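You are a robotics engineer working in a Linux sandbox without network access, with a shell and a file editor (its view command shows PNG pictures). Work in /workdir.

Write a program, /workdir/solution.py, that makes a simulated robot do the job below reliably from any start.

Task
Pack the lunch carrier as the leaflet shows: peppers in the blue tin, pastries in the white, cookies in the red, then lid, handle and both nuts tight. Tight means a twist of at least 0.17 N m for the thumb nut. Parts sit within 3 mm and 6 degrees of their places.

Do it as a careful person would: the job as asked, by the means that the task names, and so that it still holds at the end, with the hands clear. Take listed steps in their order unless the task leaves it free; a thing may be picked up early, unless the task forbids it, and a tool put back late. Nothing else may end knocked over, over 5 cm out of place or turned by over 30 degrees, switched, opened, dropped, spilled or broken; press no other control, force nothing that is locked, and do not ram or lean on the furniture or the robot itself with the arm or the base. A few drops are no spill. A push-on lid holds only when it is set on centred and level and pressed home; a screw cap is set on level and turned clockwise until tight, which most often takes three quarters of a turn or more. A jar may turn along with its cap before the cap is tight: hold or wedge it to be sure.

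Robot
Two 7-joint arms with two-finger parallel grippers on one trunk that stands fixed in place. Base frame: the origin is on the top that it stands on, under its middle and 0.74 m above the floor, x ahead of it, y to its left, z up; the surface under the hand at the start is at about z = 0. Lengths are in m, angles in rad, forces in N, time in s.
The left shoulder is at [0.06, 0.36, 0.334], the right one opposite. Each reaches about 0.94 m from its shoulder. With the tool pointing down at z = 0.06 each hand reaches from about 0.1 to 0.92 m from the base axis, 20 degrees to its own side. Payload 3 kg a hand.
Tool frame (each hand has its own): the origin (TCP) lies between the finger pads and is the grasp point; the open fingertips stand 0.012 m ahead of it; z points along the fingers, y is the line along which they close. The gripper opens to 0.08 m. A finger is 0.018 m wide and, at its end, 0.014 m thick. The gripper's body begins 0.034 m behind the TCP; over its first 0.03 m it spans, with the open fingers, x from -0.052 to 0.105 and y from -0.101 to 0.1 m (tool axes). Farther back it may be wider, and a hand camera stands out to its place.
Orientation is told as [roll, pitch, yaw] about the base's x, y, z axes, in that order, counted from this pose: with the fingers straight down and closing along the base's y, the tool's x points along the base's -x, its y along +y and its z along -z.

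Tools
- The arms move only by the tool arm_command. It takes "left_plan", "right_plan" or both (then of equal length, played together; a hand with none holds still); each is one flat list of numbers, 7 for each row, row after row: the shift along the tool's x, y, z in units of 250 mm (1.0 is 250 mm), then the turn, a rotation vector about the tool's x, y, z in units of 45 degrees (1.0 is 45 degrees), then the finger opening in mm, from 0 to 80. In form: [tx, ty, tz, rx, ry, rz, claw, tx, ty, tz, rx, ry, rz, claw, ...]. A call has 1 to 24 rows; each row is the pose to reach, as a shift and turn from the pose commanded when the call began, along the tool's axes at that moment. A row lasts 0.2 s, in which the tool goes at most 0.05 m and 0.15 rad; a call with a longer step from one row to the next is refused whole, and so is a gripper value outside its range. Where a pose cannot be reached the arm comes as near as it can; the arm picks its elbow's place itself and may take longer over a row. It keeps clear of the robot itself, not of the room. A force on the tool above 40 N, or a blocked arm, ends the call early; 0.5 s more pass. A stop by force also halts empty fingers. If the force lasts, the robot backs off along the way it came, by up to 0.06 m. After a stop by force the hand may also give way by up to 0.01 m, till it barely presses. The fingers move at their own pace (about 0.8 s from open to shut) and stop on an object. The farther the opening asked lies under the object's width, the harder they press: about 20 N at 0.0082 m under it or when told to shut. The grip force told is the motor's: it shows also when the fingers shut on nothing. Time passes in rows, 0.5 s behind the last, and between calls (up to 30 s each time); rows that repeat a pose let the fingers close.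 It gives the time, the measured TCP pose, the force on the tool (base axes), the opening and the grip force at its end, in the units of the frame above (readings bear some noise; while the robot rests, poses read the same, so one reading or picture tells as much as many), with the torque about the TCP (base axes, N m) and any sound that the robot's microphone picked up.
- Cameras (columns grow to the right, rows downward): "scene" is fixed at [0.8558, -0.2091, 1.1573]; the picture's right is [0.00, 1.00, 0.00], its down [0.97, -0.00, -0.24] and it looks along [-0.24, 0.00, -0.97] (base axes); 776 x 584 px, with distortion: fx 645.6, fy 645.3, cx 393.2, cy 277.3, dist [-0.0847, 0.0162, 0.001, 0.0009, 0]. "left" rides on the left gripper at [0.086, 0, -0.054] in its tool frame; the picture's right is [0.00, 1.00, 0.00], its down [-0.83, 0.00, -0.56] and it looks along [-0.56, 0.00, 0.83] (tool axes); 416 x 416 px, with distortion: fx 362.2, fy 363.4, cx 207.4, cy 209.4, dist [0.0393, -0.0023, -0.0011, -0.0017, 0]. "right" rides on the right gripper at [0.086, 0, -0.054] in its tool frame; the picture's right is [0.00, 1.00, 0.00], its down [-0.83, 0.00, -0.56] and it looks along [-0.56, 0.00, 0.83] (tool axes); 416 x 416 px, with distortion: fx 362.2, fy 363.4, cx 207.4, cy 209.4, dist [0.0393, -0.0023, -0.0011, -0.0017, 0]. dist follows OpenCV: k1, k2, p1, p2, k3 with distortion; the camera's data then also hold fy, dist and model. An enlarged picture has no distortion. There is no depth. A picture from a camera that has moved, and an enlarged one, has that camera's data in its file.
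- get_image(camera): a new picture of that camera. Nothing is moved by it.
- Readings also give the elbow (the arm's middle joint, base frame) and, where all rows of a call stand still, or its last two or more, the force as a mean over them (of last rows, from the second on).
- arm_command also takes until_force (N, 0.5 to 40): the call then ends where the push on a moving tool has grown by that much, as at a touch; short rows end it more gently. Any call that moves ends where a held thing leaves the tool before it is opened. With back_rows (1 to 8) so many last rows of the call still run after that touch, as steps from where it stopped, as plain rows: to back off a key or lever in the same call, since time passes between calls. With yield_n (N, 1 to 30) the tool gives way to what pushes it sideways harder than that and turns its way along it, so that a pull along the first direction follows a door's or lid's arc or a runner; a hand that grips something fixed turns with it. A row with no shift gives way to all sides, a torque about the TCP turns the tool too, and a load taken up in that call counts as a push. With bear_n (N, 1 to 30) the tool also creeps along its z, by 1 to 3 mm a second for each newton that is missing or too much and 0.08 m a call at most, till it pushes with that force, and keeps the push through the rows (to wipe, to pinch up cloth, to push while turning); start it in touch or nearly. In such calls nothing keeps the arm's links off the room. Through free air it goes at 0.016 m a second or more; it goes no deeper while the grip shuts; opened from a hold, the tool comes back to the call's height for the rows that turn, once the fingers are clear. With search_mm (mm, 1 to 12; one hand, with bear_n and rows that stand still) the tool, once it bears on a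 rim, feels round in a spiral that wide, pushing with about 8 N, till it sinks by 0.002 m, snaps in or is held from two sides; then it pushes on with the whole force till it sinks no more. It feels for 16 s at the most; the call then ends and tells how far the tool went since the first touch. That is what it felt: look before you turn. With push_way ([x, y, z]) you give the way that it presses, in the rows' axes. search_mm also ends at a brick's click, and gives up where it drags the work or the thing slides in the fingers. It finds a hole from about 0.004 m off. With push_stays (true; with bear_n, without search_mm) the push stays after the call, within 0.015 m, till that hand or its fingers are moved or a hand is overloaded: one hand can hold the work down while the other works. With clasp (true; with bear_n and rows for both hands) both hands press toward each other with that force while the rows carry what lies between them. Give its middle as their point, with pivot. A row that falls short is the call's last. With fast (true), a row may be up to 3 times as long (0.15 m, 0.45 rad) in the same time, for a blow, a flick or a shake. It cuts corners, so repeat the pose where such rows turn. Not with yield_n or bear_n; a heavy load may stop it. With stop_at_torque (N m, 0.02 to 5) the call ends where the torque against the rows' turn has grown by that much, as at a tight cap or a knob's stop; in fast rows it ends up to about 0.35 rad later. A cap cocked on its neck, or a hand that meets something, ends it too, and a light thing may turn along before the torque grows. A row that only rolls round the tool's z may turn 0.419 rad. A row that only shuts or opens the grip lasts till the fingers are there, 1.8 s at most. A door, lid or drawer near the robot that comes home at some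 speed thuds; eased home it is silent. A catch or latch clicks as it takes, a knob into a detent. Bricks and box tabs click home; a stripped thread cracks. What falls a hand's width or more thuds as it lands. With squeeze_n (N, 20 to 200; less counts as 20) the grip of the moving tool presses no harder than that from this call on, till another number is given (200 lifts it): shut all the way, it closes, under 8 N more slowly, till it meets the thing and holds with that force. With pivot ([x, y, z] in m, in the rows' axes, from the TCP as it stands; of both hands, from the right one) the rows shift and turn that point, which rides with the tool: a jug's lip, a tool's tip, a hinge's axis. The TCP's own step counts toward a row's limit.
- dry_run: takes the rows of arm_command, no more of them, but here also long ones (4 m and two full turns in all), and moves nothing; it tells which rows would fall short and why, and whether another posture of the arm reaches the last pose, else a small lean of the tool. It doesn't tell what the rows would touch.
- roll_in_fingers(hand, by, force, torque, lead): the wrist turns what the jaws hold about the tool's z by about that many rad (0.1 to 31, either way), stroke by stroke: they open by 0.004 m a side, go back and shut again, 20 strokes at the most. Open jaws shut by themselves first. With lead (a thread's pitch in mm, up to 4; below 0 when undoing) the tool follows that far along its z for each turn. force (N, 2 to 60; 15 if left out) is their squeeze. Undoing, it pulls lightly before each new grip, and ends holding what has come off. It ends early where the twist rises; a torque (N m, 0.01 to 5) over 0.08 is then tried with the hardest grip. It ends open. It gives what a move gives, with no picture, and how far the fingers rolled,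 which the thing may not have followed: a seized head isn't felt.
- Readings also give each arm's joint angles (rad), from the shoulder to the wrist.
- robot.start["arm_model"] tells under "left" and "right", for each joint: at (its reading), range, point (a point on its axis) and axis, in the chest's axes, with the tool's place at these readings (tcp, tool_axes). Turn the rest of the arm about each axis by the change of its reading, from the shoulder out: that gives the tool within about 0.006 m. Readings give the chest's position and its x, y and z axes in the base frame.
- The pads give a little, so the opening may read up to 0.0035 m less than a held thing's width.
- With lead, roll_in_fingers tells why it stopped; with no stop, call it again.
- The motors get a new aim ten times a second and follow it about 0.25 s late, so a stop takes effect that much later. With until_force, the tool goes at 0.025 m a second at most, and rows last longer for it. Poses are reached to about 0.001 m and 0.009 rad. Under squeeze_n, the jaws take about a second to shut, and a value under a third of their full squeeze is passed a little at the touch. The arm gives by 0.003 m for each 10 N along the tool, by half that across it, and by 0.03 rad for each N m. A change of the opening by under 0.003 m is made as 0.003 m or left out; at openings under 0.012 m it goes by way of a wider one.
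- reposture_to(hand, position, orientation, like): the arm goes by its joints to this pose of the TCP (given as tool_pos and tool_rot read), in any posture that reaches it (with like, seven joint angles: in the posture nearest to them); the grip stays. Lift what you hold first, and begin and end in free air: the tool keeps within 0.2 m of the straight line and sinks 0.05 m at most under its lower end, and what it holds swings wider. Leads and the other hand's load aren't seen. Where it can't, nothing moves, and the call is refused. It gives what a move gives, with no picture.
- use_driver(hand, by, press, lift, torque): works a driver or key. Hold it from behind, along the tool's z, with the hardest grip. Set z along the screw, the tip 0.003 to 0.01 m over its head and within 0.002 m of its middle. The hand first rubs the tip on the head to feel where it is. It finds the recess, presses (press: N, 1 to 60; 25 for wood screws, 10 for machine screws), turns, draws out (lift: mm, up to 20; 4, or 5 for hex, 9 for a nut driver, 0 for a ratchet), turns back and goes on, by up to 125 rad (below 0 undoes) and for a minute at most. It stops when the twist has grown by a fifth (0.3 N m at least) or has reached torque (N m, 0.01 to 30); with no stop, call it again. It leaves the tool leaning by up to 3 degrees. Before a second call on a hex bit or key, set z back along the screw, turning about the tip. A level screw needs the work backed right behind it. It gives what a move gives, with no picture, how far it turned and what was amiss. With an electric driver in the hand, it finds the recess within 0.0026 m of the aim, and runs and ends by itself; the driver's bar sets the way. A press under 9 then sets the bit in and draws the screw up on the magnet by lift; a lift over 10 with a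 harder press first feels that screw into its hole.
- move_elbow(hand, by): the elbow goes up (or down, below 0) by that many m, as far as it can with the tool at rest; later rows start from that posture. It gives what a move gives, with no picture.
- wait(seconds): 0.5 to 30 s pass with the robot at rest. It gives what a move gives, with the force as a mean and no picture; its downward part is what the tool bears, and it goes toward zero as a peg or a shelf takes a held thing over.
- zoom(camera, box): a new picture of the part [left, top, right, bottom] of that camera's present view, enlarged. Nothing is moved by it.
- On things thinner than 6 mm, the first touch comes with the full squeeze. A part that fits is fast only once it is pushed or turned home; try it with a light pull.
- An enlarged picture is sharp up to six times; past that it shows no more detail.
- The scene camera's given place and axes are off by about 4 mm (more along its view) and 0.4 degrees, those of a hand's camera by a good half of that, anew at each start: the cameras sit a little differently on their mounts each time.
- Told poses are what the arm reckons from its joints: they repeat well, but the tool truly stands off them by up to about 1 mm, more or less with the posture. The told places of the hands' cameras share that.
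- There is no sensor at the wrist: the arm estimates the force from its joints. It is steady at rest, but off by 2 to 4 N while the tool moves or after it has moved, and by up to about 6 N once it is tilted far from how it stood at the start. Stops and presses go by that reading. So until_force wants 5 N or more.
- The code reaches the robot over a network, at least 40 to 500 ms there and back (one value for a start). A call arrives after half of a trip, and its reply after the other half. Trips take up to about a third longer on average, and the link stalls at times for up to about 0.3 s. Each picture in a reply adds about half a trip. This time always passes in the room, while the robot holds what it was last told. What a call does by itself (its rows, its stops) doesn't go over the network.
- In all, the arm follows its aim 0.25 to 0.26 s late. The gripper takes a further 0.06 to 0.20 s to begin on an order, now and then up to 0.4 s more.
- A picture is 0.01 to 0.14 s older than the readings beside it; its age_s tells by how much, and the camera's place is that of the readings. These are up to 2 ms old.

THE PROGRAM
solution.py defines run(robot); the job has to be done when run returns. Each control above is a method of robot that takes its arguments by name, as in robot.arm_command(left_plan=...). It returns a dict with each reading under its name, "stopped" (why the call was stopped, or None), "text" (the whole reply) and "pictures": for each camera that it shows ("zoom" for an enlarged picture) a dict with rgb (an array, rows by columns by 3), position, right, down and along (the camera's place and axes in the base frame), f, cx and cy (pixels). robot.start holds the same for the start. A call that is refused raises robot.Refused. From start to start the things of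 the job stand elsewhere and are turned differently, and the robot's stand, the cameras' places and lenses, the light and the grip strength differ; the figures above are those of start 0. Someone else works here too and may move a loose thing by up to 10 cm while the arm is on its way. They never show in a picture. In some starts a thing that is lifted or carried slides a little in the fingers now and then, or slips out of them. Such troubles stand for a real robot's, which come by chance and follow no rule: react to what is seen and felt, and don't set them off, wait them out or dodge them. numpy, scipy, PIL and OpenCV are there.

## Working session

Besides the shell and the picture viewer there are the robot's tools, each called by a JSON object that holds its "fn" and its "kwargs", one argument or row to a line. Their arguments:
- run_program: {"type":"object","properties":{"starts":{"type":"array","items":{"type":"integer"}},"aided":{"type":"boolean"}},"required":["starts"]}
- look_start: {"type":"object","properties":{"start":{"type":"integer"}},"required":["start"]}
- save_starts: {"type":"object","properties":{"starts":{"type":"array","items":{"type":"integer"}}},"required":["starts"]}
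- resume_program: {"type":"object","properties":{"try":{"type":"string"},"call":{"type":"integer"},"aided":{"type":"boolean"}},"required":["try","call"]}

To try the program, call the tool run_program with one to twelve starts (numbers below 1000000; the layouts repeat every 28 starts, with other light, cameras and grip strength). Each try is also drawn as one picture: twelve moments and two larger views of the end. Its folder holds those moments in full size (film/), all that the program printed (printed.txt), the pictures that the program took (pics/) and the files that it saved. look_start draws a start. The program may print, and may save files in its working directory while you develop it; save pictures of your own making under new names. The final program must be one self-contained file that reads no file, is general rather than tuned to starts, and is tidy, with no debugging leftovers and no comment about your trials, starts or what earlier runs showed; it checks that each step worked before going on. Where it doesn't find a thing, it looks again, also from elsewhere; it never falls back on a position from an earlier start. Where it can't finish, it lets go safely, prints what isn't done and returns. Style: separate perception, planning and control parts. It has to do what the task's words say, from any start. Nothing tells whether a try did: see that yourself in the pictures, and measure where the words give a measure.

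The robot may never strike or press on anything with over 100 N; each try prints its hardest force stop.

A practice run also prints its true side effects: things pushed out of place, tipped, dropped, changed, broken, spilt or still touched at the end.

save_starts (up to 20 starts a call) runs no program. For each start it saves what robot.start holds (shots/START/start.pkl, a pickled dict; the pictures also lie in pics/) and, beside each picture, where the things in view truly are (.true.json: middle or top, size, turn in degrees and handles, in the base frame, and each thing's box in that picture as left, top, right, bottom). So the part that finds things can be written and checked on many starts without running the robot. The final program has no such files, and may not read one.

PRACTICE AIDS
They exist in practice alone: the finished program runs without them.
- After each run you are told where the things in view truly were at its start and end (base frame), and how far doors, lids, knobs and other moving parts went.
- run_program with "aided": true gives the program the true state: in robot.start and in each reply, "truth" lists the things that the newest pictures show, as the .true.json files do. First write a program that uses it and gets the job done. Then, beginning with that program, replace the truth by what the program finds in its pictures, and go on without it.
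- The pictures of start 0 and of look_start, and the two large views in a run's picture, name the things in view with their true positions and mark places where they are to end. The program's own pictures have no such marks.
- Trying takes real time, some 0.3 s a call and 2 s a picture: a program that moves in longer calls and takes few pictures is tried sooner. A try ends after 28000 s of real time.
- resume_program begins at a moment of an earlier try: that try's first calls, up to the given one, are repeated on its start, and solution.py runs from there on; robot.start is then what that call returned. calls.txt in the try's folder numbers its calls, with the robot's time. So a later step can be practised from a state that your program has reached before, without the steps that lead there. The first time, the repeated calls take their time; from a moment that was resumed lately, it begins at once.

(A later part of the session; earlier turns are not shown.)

```bash
cd /workdir && cat src/d_plan.py
```

```text
# ======================================================================================================
# Planning: routes and viewpoints
# ======================================================================================================

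ROW_SHIFT, ROW_TURN, ROW_ROLL = 0.045, 0.135, 0.4  # the most that a row may do
HEADROOM = 15 * MM


def attitude(heading, lean=0.0):
    """Tool axes for a hand whose camera faces along the heading; a positive lean swings the camera up."""
    return turn(Z, heading) @ turn(Y, lean) @ DOWN


def heading_of(tool):
    return Pose(R=tool.R @ DOWN).yaw


def eye_pose(target, distance, heading, slant):
    """The tool pose from which the camera looks at the target, by `slant` off the vertical."""
    axes = attitude(heading, CAMERA_TILT - slant)
    return Pose(target - distance * axes @ CAMERA.R[:, 2] - axes @ CAMERA_AT, axes)


class Terrain:
    """The height of whatever stands on the table, with each thing widened by a margin."""
    LOW, HIGH = REACH_LOW - 0.15, REACH_HIGH + 0.15

    def __init__(self, bodies, margin):
        self.step = np.clip(margin / 3, 0.7 * MM, 4 * MM)
        self.heights = np.zeros(((self.HIGH - self.LOW) / self.step).astype(int), np.float32)
        for body in bodies:
            for solid in body.shape.solids:
                self.add(solid, body.pose, margin)

    def cells(self, points):
        return np.clip(((points[:, :2] - self.LOW) / self.step).round().astype(int), 0, np.array(self.heights.shape) - 1)

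    def add(self, solid, pose, margin):
        points = pose(solid.points)
        first, last = self.cells(np.array([points.min(0) - margin, points.max(0) + margin]))
        window = np.s_[first[0]:last[0] + 1, first[1]:last[1] + 1]
        places = np.stack(np.mgrid[window], -1) * self.step + self.LOW - pose.p[:2]
        normals = solid.planes[:, :3] @ pose.R.T
        slack = margin * np.hypot(normals[:, 0], normals[:, 1]) - solid.planes[:, 3] - places @ normals[:, :2].T
        upper = normals[:, 2] > -1e-4
        top = (slack[..., upper] / np.maximum(normals[upper, 2], 1e-4)).min(-1)
        covered = top >= (slack[..., ~upper] / normals[~upper, 2]).max(-1)
        if solid.floor is not None:
            top[np.linalg.norm(places, axis=-1) < TIN_INSIDE * MM - margin] = solid.floor * MM
        self.heights[window] = np.maximum(self.heights[window], np.where(covered, top + pose.p[2], 0))

    def gap(self, points):
        """How far the points may sink before one of them touches; below zero, how far they must rise."""
        return float((points[:, 2] - self.heights[tuple(self.cells(points).T)]).min())

    def cost(self, points):
        """A charge for points that come near, where their place is known only roughly."""
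        gap = self.gap(points)
        return np.inf if gap < 0 else max(0.0, 10 - gap / (3 * MM))


def duration(start, goal):
    """About how many seconds an arm takes from one posture to another."""
    return 0.2 * max(np.linalg.norm(goal.tool.p - start.tool.p) / ROW_SHIFT, abs(goal.joints[6] - start.joints[6]) / ROW_TURN)


def straight(start, *goals, pace=1.0):
    """Rows along straight lines through the goals."""
    route = []
    for goal in goals:
        distance, angle = start.gap(goal)
        count = int(max(distance / ROW_SHIFT, angle / ROW_TURN) / pace) + 1
        route += [start.toward(goal, (k + 1) / count) for k in range(count)]
        start = goal
    return route


def sweep(start, goal, swing, count):
    """Poses from the start to the goal, with the heading swung by the given angle on the way."""
    unswung = goal.turned(turn(Z, -swing))
    return [start.toward(unswung, share).turned(turn(Z, swing * share)) for share in np.linspace(0, 1, count + 1)]


def transit(start, goal, swing, terrain, hull):
    """Rows from the start to the goal that take the points `hull(pose)` over the terrain, and no higher."""
    distance, angle = start.gap(goal.turned(turn(Z, -swing)))
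    poses = sweep(start, goal, swing, int(max(distance / 0.02, (angle + abs(swing)) / 0.12)) + 1)
    needed = np.array([pose.p[2] + max(0, HEADROOM - terrain.gap(hull(pose))) for pose in poses])
    needed = np.maximum(needed, np.maximum(np.r_[needed[1:], 0], np.r_[0, needed[:-1]]) - 5 * MM)
    apart = np.abs(np.arange(len(poses))[:, None] - np.arange(len(poses)))
    needed = (needed - apart * 0.025).max(1)
    heights = np.minimum(np.maximum.accumulate(needed), np.maximum.accumulate(needed[::-1])[::-1])
    raised = [Pose((*pose.p[:2], height), pose.R) for pose, height in zip(poses, heights)]
    route, fine = [start], straight(start, *raised, goal, pace=0.2)
    for pose, following in zip(fine, fine[1:]):
        distance, angle = route[-1].gap(following)
        if distance > ROW_SHIFT or angle > ROW_TURN:
            route.append(pose)
    return route[1:] + [goal]


def viewpoints(arms, bodies, target, distance, slant, headings, offsets=(0,)):
    """Poses that look at a target from some offsets of one of the headings (in degrees), and the arm to take them.

    The easiest series is chosen, and begins at its nearer end.
    """
    terrain, options = Terrain(bodies, 15 * MM), []
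    for arm, heading in itertools.product(arms, headings):
        postures = [arm.posture(eye_pose(target, distance, (heading + offset) * DEG, slant * DEG)) for offset in offsets]
        cost = sum(posture.strain + terrain.cost(arm.hull(posture.tool)) for posture in postures)
        for series in (postures, postures[::-1]):
            way = sum(map(duration, [arm.posture(arm.tool)] + series, series))
            options.append((cost + way, arm, [posture.tool for posture in series]))
    return min(options, key=lambda option: option[0])[1:]


# ======================================================================================================
# Planning: the places on the carrier, and grips
# ======================================================================================================

SEATS = {'blue tin': 4.3, 'white tin': 54.2, 'red tin': 92.2, 'lid': 122.0, 'handle': 148.0, 'nut': 151.8}
THREAD_START, PITCH = 158.0, 1.0
QUADRANTS = [(22.7, 22.7), (-22.7, -22.7), (-22.7, 22.7), (22.7, -22.7)]
FILLINGS = {  # each tin's food, and the places in it
    'blue tin': ('pepper', QUADRANTS),
    'white tin': ('pastry', [(27.7, 0), (-27.7, 0)]),
    'red tin': ('cookie', QUADRANTS),
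}
FOODS = [food for food, _ in FILLINGS.values()]
HEADINGS = np.arange(0, 360, 15) * DEG
FOOD_YAWS = np.array([0, -10, 10, -20, 20, -30, 30]) * DEG
NUT_YAWS = np.array([0, 180, -25, 25, 155, 205]) * DEG
STROKE = 110 * DEG  # how far the fingers can turn a nut beside the handle


@dataclass
class Place:
    """Where a part belongs, in millimetres over the frame or over the topmost tin, and its possible yaws there."""
    kind: str
    spot: tuple
    yaws: tuple
    on_tin: bool = False

    def base(self, table):
        return table.top if self.on_tin else table.frame

    def poses(self, table):
        return [self.base(table).pose @ Pose(np.array(self.spot) * MM, turn(Z, yaw)) for yaw in self.yaws]

    def height(self, table):
        return self.poses(table)[0].p[2]

    def entry(self, table):
        """The height of the part's base at which it meets the rods, or the lid its tin."""
        if self.kind == 'lid':
            return self.height(table) + TIN_FOOT * MM
        return (ROD_TOP - TIN_HEIGHT.get(self.kind, LUG_BOTTOM) + LUG_BOTTOM) * MM

    def nearest(self, table, pose):
        return min(self.poses(table), key=lambda target: target.gap(pose)[1])

    def error(self, table, body):
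        """How far a body is from this place, and by what angle."""
        target = self.nearest(table, body.pose)
        angle = body.pose.tilt if body.shape.round else target.gap(body.pose)[1]
        return np.linalg.norm(target(body.shape.centre) - body.centre), angle


def leaflet_order():
    """All places, in the order in which the leaflet fills them.

    A food's x points to the middle of its tin. A nut's place is where it stops on its rod before it is turned.
    """
    both_ways, places = (0, np.pi), []
    for tin, (food, spots) in FILLINGS.items():
        places.append(Place(tin, (0, 0, SEATS[tin]), both_ways))
        places += [Place(food, (x, y, TIN_FLOOR), bearing((-x, -y)) + FOOD_YAWS, on_tin=True) for x, y in spots]
    places.append(Place('lid', (0, 0, SEATS['lid'] - SEATS['red tin']), HEADINGS, on_tin=True))
    places.append(Place('handle', (0, 0, SEATS['handle']), both_ways))
    return places + [Place('nut', (side * ROD_X, 0, THREAD_START), NUT_YAWS) for side in SIDES]


@dataclass
class Hold:
    """How a part is held, in millimetres and degrees."""
    width: float
    claw: float  # the opening to ask for; food is soft or brittle, and is barely squeezed
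    height: float  # of the TCP over the part's base
    inset: float = 0.0  # of the TCP toward the tin's middle, so that the fingertips clear its wall
    lean: float = 0.0  # of the hand toward the tin's middle, so that it clears the rods


HOLDS = {
    'pepper': Hold(39, 35, 33, 6.2, 13), 'pastry': Hold(50, 47, 21, 7, 6), 'cookie': Hold(40, 37, 16.5, 6, 6),
    'nut': Hold(24.6, 0, 15.5), 'lid': Hold(25.4, 0, 28.5), 'handle': Hold(15.5, 0, 36.2),
    **{name: Hold(8, 0, height - 5) for name, height in TIN_HEIGHT.items()},
}
FOOD_DROP = 24 * MM  # the most that food may fall into its place, where the fingers can't follow it down


@dataclass
class Grip:
    """The tool's pose in a part's frame, the part's width there, and how much less this grip is liked."""
    pose: Pose
    width: float
    cost: float = 0.0
    play: float = 13 * MM

    @property
    def wide(self):
        """The opening on the way to the part."""
        return min(self.width + self.play, 80 * MM)

    @property
    def slack(self):
        """The opening that just lets go of the part."""
        return self.width + 2.7 * MM


def usual_grips(kind):
    """The grips by which a part is put into the carrier; for round parts, those at one heading."""
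    hold = HOLDS[kind]
    point, width = Z * hold.height * MM, hold.width * MM
    if kind in TIN_HEIGHT:
        wall = (TIN_INSIDE + TIN_OUTSIDE) / 2 * MM * Y
        return [Grip(Pose(point + side * wall + Z * abs(lean) / 16 * MM, attitude(heading, lean * DEG)), width, abs(lean) / 3)
                for lean in (0, -16, 16, -30, 30) for side in SIDES for heading in (0, np.pi)]
    if kind == 'handle':
        return [Grip(Pose(point, turn(X, roll * DEG) @ attitude(heading)), width, abs(roll) / 8)
                for roll in (0, -12, 12, -24, 24) for heading in (0, np.pi)]
    if kind in FOODS:
        point, lean = point + X * hold.inset * MM, hold.lean * DEG
        return [Grip(Pose(point, attitude(heading, sign * lean)), width, flipped + cramped, play * MM)
                for heading, sign, flipped in ((0, 1, 0), (np.pi, -1, 2)) for play, cramped in ((13, 0), (4, 9))]
    return [Grip(Pose(point, DOWN), width)]


def righting_grips(body, offsets=((0, 0), (3, 3), (6, 7))):
    """Grips that close along the level axis about which a fallen part must turn to stand.

    The offsets move the grip toward the part's top and away from the table.
    """
    height, width = (24, 72) if body.kind == 'handle' else (HOLDS[body.kind].height * 0.73, HOLDS[body.kind].width)
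    up = body.pose.R.T @ Z
    away = turn(Z, np.sign(up[1]) * np.pi / 2 if body.kind == 'handle' else bearing(up))
    leans = np.arange(0, body.pose.tilt + 2 * DEG, 4 * DEG)
    return [Grip(Pose(away @ (raised, 0, height + along) * MM, away @ turn(Y, lean) @ turn(Z, flip) @ DOWN),
                 width * MM, raised / 4)
            for lean, flip, (along, raised) in itertools.product(leans, (0, np.pi), offsets)]


def cramped_grips(body):
    """Slanted, shallow and narrow variants of the plain grips, good enough to move a part out of a tight corner."""
    if body.fallen:
        plain = sorted(righting_grips(body, [(2, 3.5)]), key=lambda grip: (body.pose.R @ grip.pose.R)[2, 2])[:2]
    elif body.kind in TIN_HEIGHT:
        plain = [Grip(Pose(R=turn(Z, angle * DEG)) @ grip.pose, grip.width, abs(angle) / 30)
                 for grip in usual_grips(body.kind)[:4] for angle in (0, -45, 45)]
    else:
        hold = HOLDS[body.kind]
        plain = [Grip(Pose(Z * hold.height * MM, attitude(heading)), hold.width * MM)
                 for heading in (0, np.pi)[:1 if body.shape.round else 2]]
    variants = itertools.product(plain, (0, -16, 16, -32, 32), (0, -4, 4), (0, 3, 5.8), (13, 5))
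    return [Grip(grip.pose @ Pose(np.array([aside, 0, -back]) * MM, turn(Y, lean * DEG)), grip.width,
                 grip.cost + abs(lean) / 16 + abs(aside) / 4 + back + (13 - play) / 4, play * MM)
            for grip, lean, aside, back, play in variants]


class Room:
    """Judges how much room the hand has among some bodies when it comes straight down."""
    MARGINS, COSTS, CLEARANCE = (7 * MM, 4 * MM, 2 * MM), (0.0, 1.5, 5.0), 1.2 * MM

    def __init__(self, bodies):
        self.terrains = [Terrain(bodies, margin) for margin in self.MARGINS]
        self.rough = Terrain(bodies, 12 * MM)

    def cost(self, points):
        """Nothing for ample room, more for less, and infinity where the points don't fit."""
        fits = (cost for cost, terrain in zip(self.COSTS, self.terrains) if terrain.gap(points) > self.CLEARANCE)
        return next(fits, np.inf)

    def effort(self, arm, posture, swings=()):
        """The charge for the arm's links and joints as it comes down to a posture, and swings the hand there."""
        passed = [posture.tool.raised(0.09), *(posture.tool.spun(swing) for swing in swings)]
        return self.rough.cost(posture.skin) + max(posture.strain, *(arm.posture(tool).strain for tool in passed))

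    def rise(self, points):
        """How far the points must rise to fit."""
        return max(0.0, self.CLEARANCE - self.terrains[-1].gap(points))


@dataclass
class Transfer:
    """One way to move a part: with which arm and grip, from where, and to where."""
    arm: object
    grip: Grip
    origin: Pose
    target: Pose

    @property
    def pick(self):
        return self.origin @ self.grip.pose

    @property
    def release(self):
        return self.target @ self.grip.pose


def transfers(arms, body, grips, targets, others, drop=0.0, swings=()):
    """The ways to bring a body to a target, or to at most `drop` over it, that leave room for the hand. Best first.

    At the target, the hand must be able to turn by the swings.
    """
    room, own = Room(others), Room([body])
    origins = [body.pose.spun(angle) for angle in HEADINGS] if body.shape.round and not body.fallen else [body.pose]

    def picks(arm, grip):
        now = arm.posture(arm.tool)
        for origin in origins:
            tool = origin @ grip.pose
            hand = tool(hand_skin(grip.wide))
            cost = 8 * arms.index(arm) + grip.cost + room.cost(hand) + own.cost(hand)
            if cost < np.inf:
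                posture = arm.posture(tool)
                yield cost + room.effort(arm, posture) + duration(now, posture), origin, posture

    def releases(arm, grip):
        for number, target in enumerate(targets):
            tool = target @ grip.pose
            hand = tool(hand_skin(grip.slack if drop else grip.wide))
            rise = room.rise(hand)
            if rise <= drop:
                posture = arm.posture(tool.raised(rise))
                cost = room.cost(hand + Z * (rise + 1e-4)) + rise / (4 * MM) + (0.4 * number if drop else 0)
                yield cost + room.effort(arm, posture, swings), target, posture

    def possible(options):
        return [option for option in options if option[0] < np.inf]

    starts = [(arm, grip, possible(picks(arm, grip))) for arm in arms for grip in grips]
    starts = sorted((start for start in starts if start[2]), key=lambda start: min(option[0] for option in start[2]))
    whole = ((arm, grip, firsts, possible(releases(arm, grip))) for arm, grip, firsts in starts)
    ways = [(first + second + duration(start, end), Transfer(arm, grip, origin, target))
            for arm, grip, firsts, seconds in itertools.islice((entry for entry in whole if entry[3]), 24)
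            for (first, origin, start), (second, target, end) in itertools.product(firsts, seconds)]
    return [way for _, way in sorted(ways, key=lambda entry: entry[0])]


def handiest(arms, body, poses, others):
    """Of some poses in which a fallen part might be laid down, those from which it can best be stood up."""
    room = Room(others)
    grips = [grip for grip in righting_grips(body)
             if (poses[0] @ grip.pose)(hand_skin(grip.wide))[:, 2].min() > (MAT_TOP + 2) * MM]
    grips = sorted(grips, key=lambda grip: grip.pose.R[2, 2])[:10]

    def cost(arm, pose, grip):
        tool = pose @ grip.pose
        hand = grip.cost + room.cost(tool(hand_skin(grip.wide)))
        return hand + room.effort(arm, arm.posture(tool)) if hand < np.inf else hand

    costs = np.array([min(cost(arm, pose, grip) for arm in arms for grip in grips) for pose in poses])
    return [pose for pose, cost in zip(poses, costs) if cost < costs.min() + 3]


def release_pose(arm, target, carrier):
    """The tool pose at which to let go of food: as deep as the opened fingers fit, if need be a little off the wall."""
    terrain, options = Terrain(carrier, 1.5 * MM), []
    for inward in (0, 0.6 * MM, 1.2 * MM):
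        tool = arm.bringing(target @ Pose(X * inward))
        rise = max(0, -terrain.gap(tool(hand_skin(arm.transfer.grip.slack)))) + Room.CLEARANCE
        options.append((rise + 4 * inward, tool.raised(rise)))
    return min(options, key=lambda option: option[0])[1]


def free_spots(table, body, radius):
    """Points on the mats where the body would have nothing within the radius.

    Those come first that are roomy, far from tall things, and near the body.
    """
    spots = np.vstack([mat.pose(corners(*(np.linspace(-reach, reach, 7) for reach in
                                          (mat.shape.solids[0].points.max(0)[:2] - radius) / MM), (MAT_TOP,)))
                       for mat in table.mats])
    skins = np.vstack([other.skin[::5] for other in table.bodies(but=body) if other not in table.mats])
    room, off_tall, off_body = (np.linalg.norm(spots[:, None, :2] - points[:, :2], axis=2).min(1)
                                for points in (skins, skins[skins[:, 2] > 0.1], body.centre[None]))
    merit = np.minimum(room, radius + 60 * MM) + 0.3 * np.minimum(off_tall, 0.18) - 0.12 * np.abs(off_body - 0.1)
    return [spots[k] for k in np.argsort(-merit) if room[k] > radius + 15 * MM]
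```

```bash
cd /workdir && cat src/e_control.py
```

```text
# ======================================================================================================
# Control: routes to arm commands
# ======================================================================================================

ROWS_PER_CALL = 24
TOUCH, PUSH = 6.0, 12.0  # newtons
TIGHT = 0.17  # newton metres
TWIST_STEP = 5 * DEG
NUT_FLATS = 22.7 * MM  # the width of a nut across its flats
OFF_NUT = (HOLDS['nut'].width + 6) * MM  # the opening at which the fingers pass round a nut
HOVER = (ROD_TOP + 14) * MM  # the height of a part's base over the carrier, before it goes down


class Mishap(Exception):
    """A step did not go as planned."""


class Arm:
    """One arm: its latest readings, its camera and what it carries."""

    def __init__(self, robot, side):
        self.robot, self.side = robot, side
        self.sign = 1 if side == 'left' else -1
        self.shoulder = np.array(robot.start['chest position']) + robot.start['arm_model'][side]['point'][0]
        self.lens = robot.start['pictures'][side]
        self.parking = Pose(self.shoulder + (0.42, self.sign * 0.14, 0.02), DOWN)
        self.mount = None  # the correction of the camera's told place, once it is calibrated
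        self.other = None
        self.load = None  # the carried body, with its pose in the tool frame
        self.transfer = None  # how it was taken
        self.read(robot.start)
        self.aim, self.claw = self.tool, self.opening  # what the arm and the fingers were last told

    def read(self, reply):
        angles = Rotation.from_euler('xyz', reply[f'{self.side}_tool_rot'])
        self.tool = Pose(reply[f'{self.side}_tool_pos'], angles.as_matrix() @ DOWN)
        self.opening = reply[f'{self.side}_gripper_width']
        self.squeeze = reply[f'{self.side}_gripper_force']
        self.torque = np.array(reply[f'{self.side}_ft_torque'])
        self.joints = np.array(reply[f'{self.side}_joint angles'])

    @property
    def carried(self):
        return self.load and self.load.at(self.tool @ self.load.pose)

    @property
    def pinching(self):
        """Whether the fingers have stopped on something."""
        return self.squeeze > 1.5 and self.opening > self.claw + 0.5 * MM

    @property
    def firmness(self):
        """How firmly the load's pose in the fingers is known."""
        return belief((2.5, 0.6, 2.5), (1.5, 2 if self.load.kind in FOODS else 4, 2), self.tool.R)

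    def pause(self, seconds):
        self.read(self.robot.wait(seconds=seconds))

    def hold(self, body):
        self.load = body.at(self.tool.inverse() @ body.pose)

    def bringing(self, target):
        """The tool pose that brings the load to a pose. A round load keeps the spin at which it was taken."""
        return target @ self.load.pose.inverse()

    def posture(self, tool):
        return Posture(self.shoulder, self.sign, tool)

    def hull(self, tool):
        """Points all over the hand and its load, and under the arm's links."""
        points = [tool(hand_skin(max(self.opening, self.claw))), self.posture(tool).skin]
        return np.vstack(points + ([tool(self.load.skin)] if self.load else []))

    def swing(self, goal):
        """By how much the heading must change on the way to the goal, keeping within the wrist's range."""
        sideways = wrap(bearing(goal.p - self.shoulder) - bearing(self.aim.p - self.shoulder))
        rough = self.sign * (self.posture(goal).joints[6] - self.joints[6]) + sideways
        return rough + wrap(heading_of(goal) - heading_of(self.aim) - rough)

    def is_at(self, goal, distance=6 * MM, angle=2 * DEG):
        return all(np.less(self.tool.gap(goal), (distance, angle)))

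    def plan(self, route):
        """A route's poses as rows, counted from the last aim. A number in a route sets the fingers."""
        rows, back, pose, claw, spin = [], self.aim.inverse(), self.aim, self.claw, np.zeros(3)
        for item in route:
            pose, claw = (item, claw) if isinstance(item, Pose) else (pose, item)
            step = back @ pose
            short = turn_vector(step.R)
            spin = min(short, short - 2 * np.pi * unit(short), key=lambda option: np.linalg.norm(option - spin))
            rows.append([*step.p / 0.25, *spin / (45 * DEG), float(np.clip(claw / MM, 0, 80))])
        return rows

    def reaches(self, goal):
        """Whether the arm can get over a pose and then down to it."""
        lead = Pose((*goal.p[:2], max(goal.p[2] + 0.05, 0.21)), goal.R)
        route = sweep(self.tool, lead, self.swing(lead), 10)[1:] + [goal]
        reply = self.robot.dry_run(**{f'{self.side}_plan': np.ravel(self.plan(route)).tolist()})
        return 'fall short' not in reply['text']

    @property
    def wound(self):
        """Whether the upper arm has turned half round, as it may when it passes the vertical."""
        return abs(self.joints[2]) > np.pi / 2

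    def raise_elbow(self):
        """The elbow drifts to the side as the hand moves. Bring it back up, where the plans expect it."""
        for _ in range(3):
            if abs(np.sin(self.joints[1]) * np.sin(self.joints[2])) > 0.28 and not self.wound:
                self.read(self.robot.move_elbow(hand=self.side, by=0.3))

    def run(self, route, **options):
        """Play a route. Returns why it was stopped, if it was."""
        return play({self: route}, **options)

    def go(self, *goals, pace=1.0, **options):
        """Go straight through some poses. Returns why the move was stopped, if it was."""
        for _ in range(3):
            stopped = self.run(straight(self.aim, *goals, pace=pace), **options)
            if not slipped(stopped):
                return stopped
            goals = goals[-1:]
        raise Mishap('the grip does not hold')

    def rise(self, height, pace=1.0):
        if self.go(self.aim.raised(height), pace=pace):
            raise Mishap('the hand is held down')

    def clear_off(self):
        """Go straight up until the load is higher than the rods, or the empty hand higher than the whole carrier."""
        missing = (HOVER if self.load else HOVER + 25 * MM) - self.hull(self.tool)[:, 2].min()
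        if missing > 2 * MM:
            self.rise(missing)

    def feel(self, *goals, force=TOUCH):
        """Go straight through some poses, slowly. Returns whether a touch of that force ended the move."""
        return bool(self.go(*goals, pace=0.5, until_force=force))

    def grip(self, kind):
        """Close on a part. Food is held by the opening alone, which is asked for again where the fingers overshoot."""
        claw = HOLDS[kind].claw * MM
        for _ in range(3):
            self.run([claw], squeeze_n=20 if kind in FOODS else 200)
            if self.opening > claw - 1.5 * MM:
                break

    def let_go(self, opening):
        self.run([opening])
        self.load = self.transfer = None

    def roll(self, start, angle):
        """Rows that only turn the tool about its own axis; clockwise, seen from above, for a positive angle."""
        count = int(abs(angle) / ROW_ROLL) + 1
        return [start.spun(angle * (k + 1) / count) for k in range(count)]

    def regrip(self, middle):
        """Let go of a nut, turn back to where a stroke begins, and take hold of it again."""
        rows = self.roll(self.aim, turn_vector(self.aim.R.T @ middle.spun(-STROKE / 2).R)[2])
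        self.run([OFF_NUT, *rows, rows[-1], 0.0], squeeze_n=200)
        if not self.pinching:
            raise Mishap('the nut is not between the fingers')

    def stroke(self, middle):
        """Take a new hold of a nut and turn it clockwise. Returns whether it was felt to slip between the pads."""
        self.regrip(middle)
        before = self.opening
        if self.run(self.roll(self.aim, STROKE)):
            raise Mishap('the turn of a nut was stopped')
        return abs(self.opening - before) > 0.3 * MM

    def twist(self, middle):
        """Turn a nut in small steps until it begins to force the fingers off its flats.

        Returns the torque that it bears then, read against open fingers.
        """
        self.regrip(middle)
        narrowest = self.opening
        for _ in range(int(STROKE / TWIST_STEP)):
            self.run([self.aim.spun(TWIST_STEP)])
            narrowest = min(narrowest, self.opening)
            if narrowest + 0.2 * MM < self.opening and narrowest < NUT_FLATS + 0.5 * MM:
                break
        held = self.torque[2]
        self.let_go(OFF_NUT)
        return held - self.torque[2]

    def blinds(self):
        return [(solid, pose, 2 * MM) for solid, pose in hand_pieces(self.tool, self.opening)]

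    def look(self, centre=None, radius=None):
        """A picture from the hand's camera; enlarged round a ball, if one is given."""
        if centre is None:
            picture = self.robot.get_image(camera=self.side)['pictures'][self.side]
        else:
            seen = (self.tool @ CAMERA @ (self.mount or Pose())).inverse()(centre)
            depth, edge = max(seen[2], 0.03), min(self.lens['rgb'].shape[:2])
            half = np.clip(self.lens['f'] * radius / depth * np.linalg.norm(seen) / depth, edge / 12, edge / 2)
            middle = np.clip(seen[:2] / depth * self.lens['f'] + (self.lens['cx'], self.lens['cy']), half, edge - half)
            box = np.r_[middle - half, middle + half].round().astype(int).tolist()
            picture = self.robot.zoom(camera=self.side, box=box)['pictures']['zoom']
        return View(picture, self.mount, self.blinds()[:2 * len(FINGER)] + self.other.blinds())


def slipped(stopped):
    """Whether a call ended because the grip went slack. A light grip does that without losing its load, too."""
    return 'left the tool' in (stopped or '')


def play(routes, **options):
    """Play one call's worth of the routes of one or both arms together. Returns why it was stopped, if it was."""
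    plans = {arm: arm.plan(route[:ROWS_PER_CALL]) for arm, route in routes.items()}
    count = max(map(len, plans.values()))
    flat = {f'{arm.side}_plan': np.ravel(rows + rows[-1:] * (count - len(rows))).tolist() for arm, rows in plans.items()}
    reply = next(iter(plans)).robot.arm_command(**flat, **options)
    for arm, rows in plans.items():
        arm.read(reply)
        arm.other.read(reply)
        last = np.array(rows[-1])
        arm.aim, arm.claw = arm.aim @ Pose(last[:3] * 0.25, turn(last[3:6], 45 * DEG)), last[6] * MM
        on_course = not reply['stopped'] and arm.is_at(arm.aim, 2 * MM, DEG)
        arm.aim = arm.aim.toward(arm.tool, 0.35 if on_course else 1)  # the joints move in steps, so readings scatter
    return reply['stopped']


# ======================================================================================================
# Control: what the two arms do together, guided by their cameras
# ======================================================================================================

TOURS = (  # what the left and the right camera look at: x, y, the distance, and the slant in degrees
    [((0.48, 0.15, 0.56, 15), (0.46, -0.42, 0.60, 22)), ((0.52, 0.25, 0.45, 0), (0.48, -0.28, 0.52, 0)),
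     ((0.52, 0.03, 0.45, 0), (0.50, -0.52, 0.52, 0))],
    [((0.62, 0.00, 0.45, 15), (0.58, -0.60, 0.50, 15)), ((0.60, 0.40, 0.45, 15), (0.55, -0.20, 0.45, 15)),
     ((0.42, 0.35, 0.50, 0), (0.34, -0.30, 0.50, 0))],
)


class Crew:
    """Both arms, and what they know of the table."""

    def __init__(self, robot):
        self.robot = robot
        self.left, self.right = self.arms = Arm(robot, 'left'), Arm(robot, 'right')
        self.left.other, self.right.other = self.right, self.left
        self.table = Table()

    def advance(self, goals):
        """Take one or both hands through free air toward their goals, as far as one call goes."""
        terrain = Terrain(self.table.bodies(), 15 * MM)
        stopped = play({arm: transit(arm.aim, goal, arm.swing(goal), terrain, arm.hull) for arm, goal in goals.items()})
        if stopped and not slipped(stopped):
            raise Mishap(f'a move was stopped: {stopped}')
        for arm in goals:
            if stopped and arm.load:
                self.check_load(arm)
            arm.raise_elbow()

    def unwind(self, arm):
        """Turn an upper arm back, in the free air of its parking place."""
        for _ in range(3):
            if not arm.is_at(arm.parking, 50 * MM, 20 * DEG):
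                self.advance({arm: arm.parking})
        arm.read(self.robot.reposture_to(hand=arm.side, position=arm.parking.p.tolist(), orientation=[0, 0, 0],
                                         like=arm.posture(arm.parking).joints.tolist()))
        arm.aim = arm.tool

    def travel(self, goals):
        """Take one or both hands to their goals."""
        for _ in range(6):
            for arm in goals:
                if arm.wound:
                    self.unwind(arm)
            remaining = {arm: goal for arm, goal in goals.items() if not arm.is_at(goal, 3 * MM, DEG)}
            if not remaining:
                return
            self.advance(remaining)
        if not all(arm.is_at(goal, 15 * MM, 4 * DEG) for arm, goal in goals.items()):
            raise Mishap('a hand did not get to its goal')

    def posts(self, arm):
        """Two poses from which a hand can watch the other one work on the carrier, the nearer one first."""
        return viewpoints([arm], self.table.bodies(), self.table.frame.pose.p + Z * ROD_TOP * MM, 0.42, 60,
                          -arm.sign * np.array([90, 100, 110]), (-30, 30))[1]

    def make_way(self, arm, points):
        """Take the other hand out of the way of this one, which is going to work at some points."""
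        def clear(pose):
            return all(arm.sign * (point - pose.p)[1] > 0.08 and np.linalg.norm((point - pose.p)[:2]) > 0.24 for point in points)

        if not clear(arm.other.tool):
            self.travel({arm.other: next(filter(clear, self.posts(arm.other)), arm.other.parking)})

    def watch(self, arm, centre, radius, count):
        """Pictures from one or both of an arm's watch posts."""
        views = []
        for post in self.posts(arm)[:count]:
            if not arm.is_at(post, 20 * MM, 4 * DEG):
                self.travel({arm: post})
            views.append(arm.look(centre, radius))
        return views

    def survey(self):
        """Look the table over, from a second set of places too if need be, and find everything anew."""
        shots = []
        for tour in TOURS:
            for stop in tour:
                self.travel({arm: eye_pose(np.array([x, y, 0]), distance, 0, slant * DEG)
                             for arm, (x, y, distance, slant) in zip(self.arms, stop)})
                shots += [(arm, arm.look()) for arm in self.arms]
            views = [view for _, view in shots]
            if self.table.locate_carrier(views):
                for arm, view in shots:
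                    view.mount = arm.mount or self.calibrate(arm)
                if self.table.locate_parts(views):
                    return
        if not self.table.carrier:
            raise Mishap('the frame is not to be seen')

    def calibrate(self, arm):
        """Find how a camera sits on its mount, by looking at the frame from three sides."""
        frame, views = self.table.frame, []
        self.make_way(arm, [frame.centre + 0.2 * side * Y for side in SIDES])
        ahead = bearing(frame.centre - arm.shoulder) / DEG
        for pose in viewpoints([arm], self.table.bodies(), frame.centre, 0.27, 34, ahead + np.arange(-40, 41, 20), (80, 0, -80))[1]:
            self.travel({arm: pose})
            views.append(arm.look(frame.centre, 0.115))
        fit_well([frame], views, [RESTING], 6 * MM, calibrate=True)
        if frame.quality < PRESENT:
            raise Mishap('the frame is not where it was seen')
        arm.mount = views[0].mount
        return arm.mount

    def look_round(self, centre, distance):
        """Two pictures of a spot from above, taken from two sides."""
        arm, poses = viewpoints(self.arms, self.table.bodies(), centre, distance, 30, range(0, 360, 20), (-50, 50))
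        self.make_way(arm, [pose.p for pose in poses])
        views = []
        for pose in poses:
            self.travel({arm: pose})
            views.append(arm.look())
        return views

    def look_in(self, arm, place, tin):
        """Two pictures of a place in a tin: from where the hand is, and from about a quarter turn further round."""
        views = [arm.look(tin.centre, 0.085)]
        distance, headings = (HOVER + 0.1 - place[2]) / np.cos(22 * DEG), heading_of(arm.tool) / DEG + np.array([-75, 75])
        self.travel({arm: viewpoints([arm], self.table.bodies(), place, distance, 22, headings)[1][0]})
        return views + [arm.look(tin.centre, 0.085)]

    def inspect(self, body):
        """Look at a part on the table, or round where it lay, and note how it lies now."""
        others = [other for other in self.table.bodies(but=body) if other not in self.table.mats]
        found = find(self.look_round(body.centre, 0.24 + body.shape.radius), {body.kind: 1}, self.table.mats, others)
        if not found:
            raise Mishap(f'the {body.kind} is not where it was seen')
        body.pose = found[0].pose

    def choose(self, body, grips, targets, **options):
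        """The best way to bring a body to one of the targets that an arm can really go, if there is any."""
        favourite = self.right if body.kind in (*TIN_HEIGHT, 'lid') else self.left
        verdicts = {}

        def within_reach(way, pose):
            key = (way.arm, *pose.p.round(4), *pose.R.round(3).ravel())
            if key not in verdicts and len(verdicts) < 40:
                self.make_way(way.arm, [way.pick.p, way.target.p])
                verdicts[key] = way.arm.reaches(pose)
            return verdicts.get(key)

        ways = transfers((favourite, favourite.other), body, grips, targets, self.table.bodies(but=body), **options)
        return next((way for way in ways if within_reach(way, way.release) and within_reach(way, way.pick)), None)

    def pick(self, body, way):
        """Take a part up. Returns False, with its pose corrected, if it doesn't lie as was thought."""
        arm, grip = way.arm, way.grip
        lead = (70 if body.kind in TIN_HEIGHT else 45) * MM
        self.make_way(arm, [way.pick.p])
        arm.claw = grip.wide
        self.travel({arm: way.pick.raised(lead)})
        others = [other for other in self.table.bodies(but=body) if other not in self.table.fixtures]
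        seen = refit(body.at(way.origin), [arm.look()], None if self.table.lodges(body) else self.table.mats, others)
        pick = seen.pose @ grip.pose
        if seen.quality < PRESENT:
            self.inspect(body)
            return False
        body.pose = seen.pose
        blocked = Terrain(self.table.bodies(but=body), MM).gap(pick(hand_skin(grip.wide))) < 0
        if blocked or any(np.greater(pick.gap(way.pick), (7 * MM, 10 * DEG))):
            return False
        if arm.feel(pick.raised(lead - 15 * MM), pick):
            raise Mishap(f'the fingers met something on their way down to the {body.kind}')
        arm.grip(body.kind)
        self.table.loose.remove(body)
        arm.hold(seen.at(seen.pose.shifted(arm.tool.R[:, 1] * ((arm.tool.p - pick.p) @ arm.tool.R[:, 1]))))
        arm.transfer = Transfer(arm, grip, seen.pose, way.target)
        arm.rise(25 * MM, pace=0.4)
        self.check_load(arm)
        return True

    def holds(self, arm):
        """Whether the load is still in the fingers; how it sits there is noted. Food is held too lightly to be felt."""
        held, view = arm.carried, arm.look()
        fit_well([held], [view], [arm.firmness], 4 * MM)
        seen = held.quality * paint_match(held, [view]) > PRESENT
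        if seen:
            arm.hold(held)
        if held.kind in FOODS:
            return seen
        if not arm.pinching:
            arm.pause(1.0)
        return arm.pinching

    def check_load(self, arm):
        """See that the load is still in the fingers. Returns by what angle it has turned in them."""
        before = arm.load
        if not self.holds(arm):
            raise Mishap(f'the {before.kind} is not in the fingers')
        return before.pose.gap(arm.load.pose)[1]

    def set_down(self, arm, target):
        """Stand the load on the table."""
        self.make_way(arm, [target.p])
        self.travel({arm: arm.bringing(target).raised(25 * MM)})
        arm.feel(arm.bringing(target).raised(MM))
        self.table.loose.append(arm.load.at(target))
        arm.let_go(arm.transfer.grip.wide)
        arm.rise(40 * MM)

    def free_hands(self):
        """Put back what a hand holds, and take both hands up and away from what they were at."""
        for arm in self.arms:
            if arm.load and self.holds(arm):
                origin = arm.load.at(arm.transfer.origin)
                if self.table.lodges(origin):
                    spot = free_spots(self.table, origin, origin.shape.radius)[0]
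                    origin = origin.at(Pose(spot, turn(Z, origin.pose.yaw)))
                arm.clear_off()
                self.set_down(arm, origin.pose)
            elif arm.load or arm.pinching:
                arm.let_go(arm.opening + 4 * MM)
            arm.clear_off()

    def gauge(self, arm, views, base):
        """Measure the load and a part of the carrier in the same pictures, so that the cameras' errors cancel."""
        held, seen = arm.carried, base.at(base.pose)
        scenery = [body for body in self.table.carrier if body is not base]
        fit_well([held, seen], views, [arm.firmness, STANDING], 3.5 * MM, scenery)
        if seen.quality < PRESENT:
            raise Mishap('the carrier is not where it was seen')
        if held.quality < PRESENT:
            raise Mishap(f'the {held.kind} is not in the fingers')
        arm.hold(held)
        self.table.follow(base, seen.pose)
```

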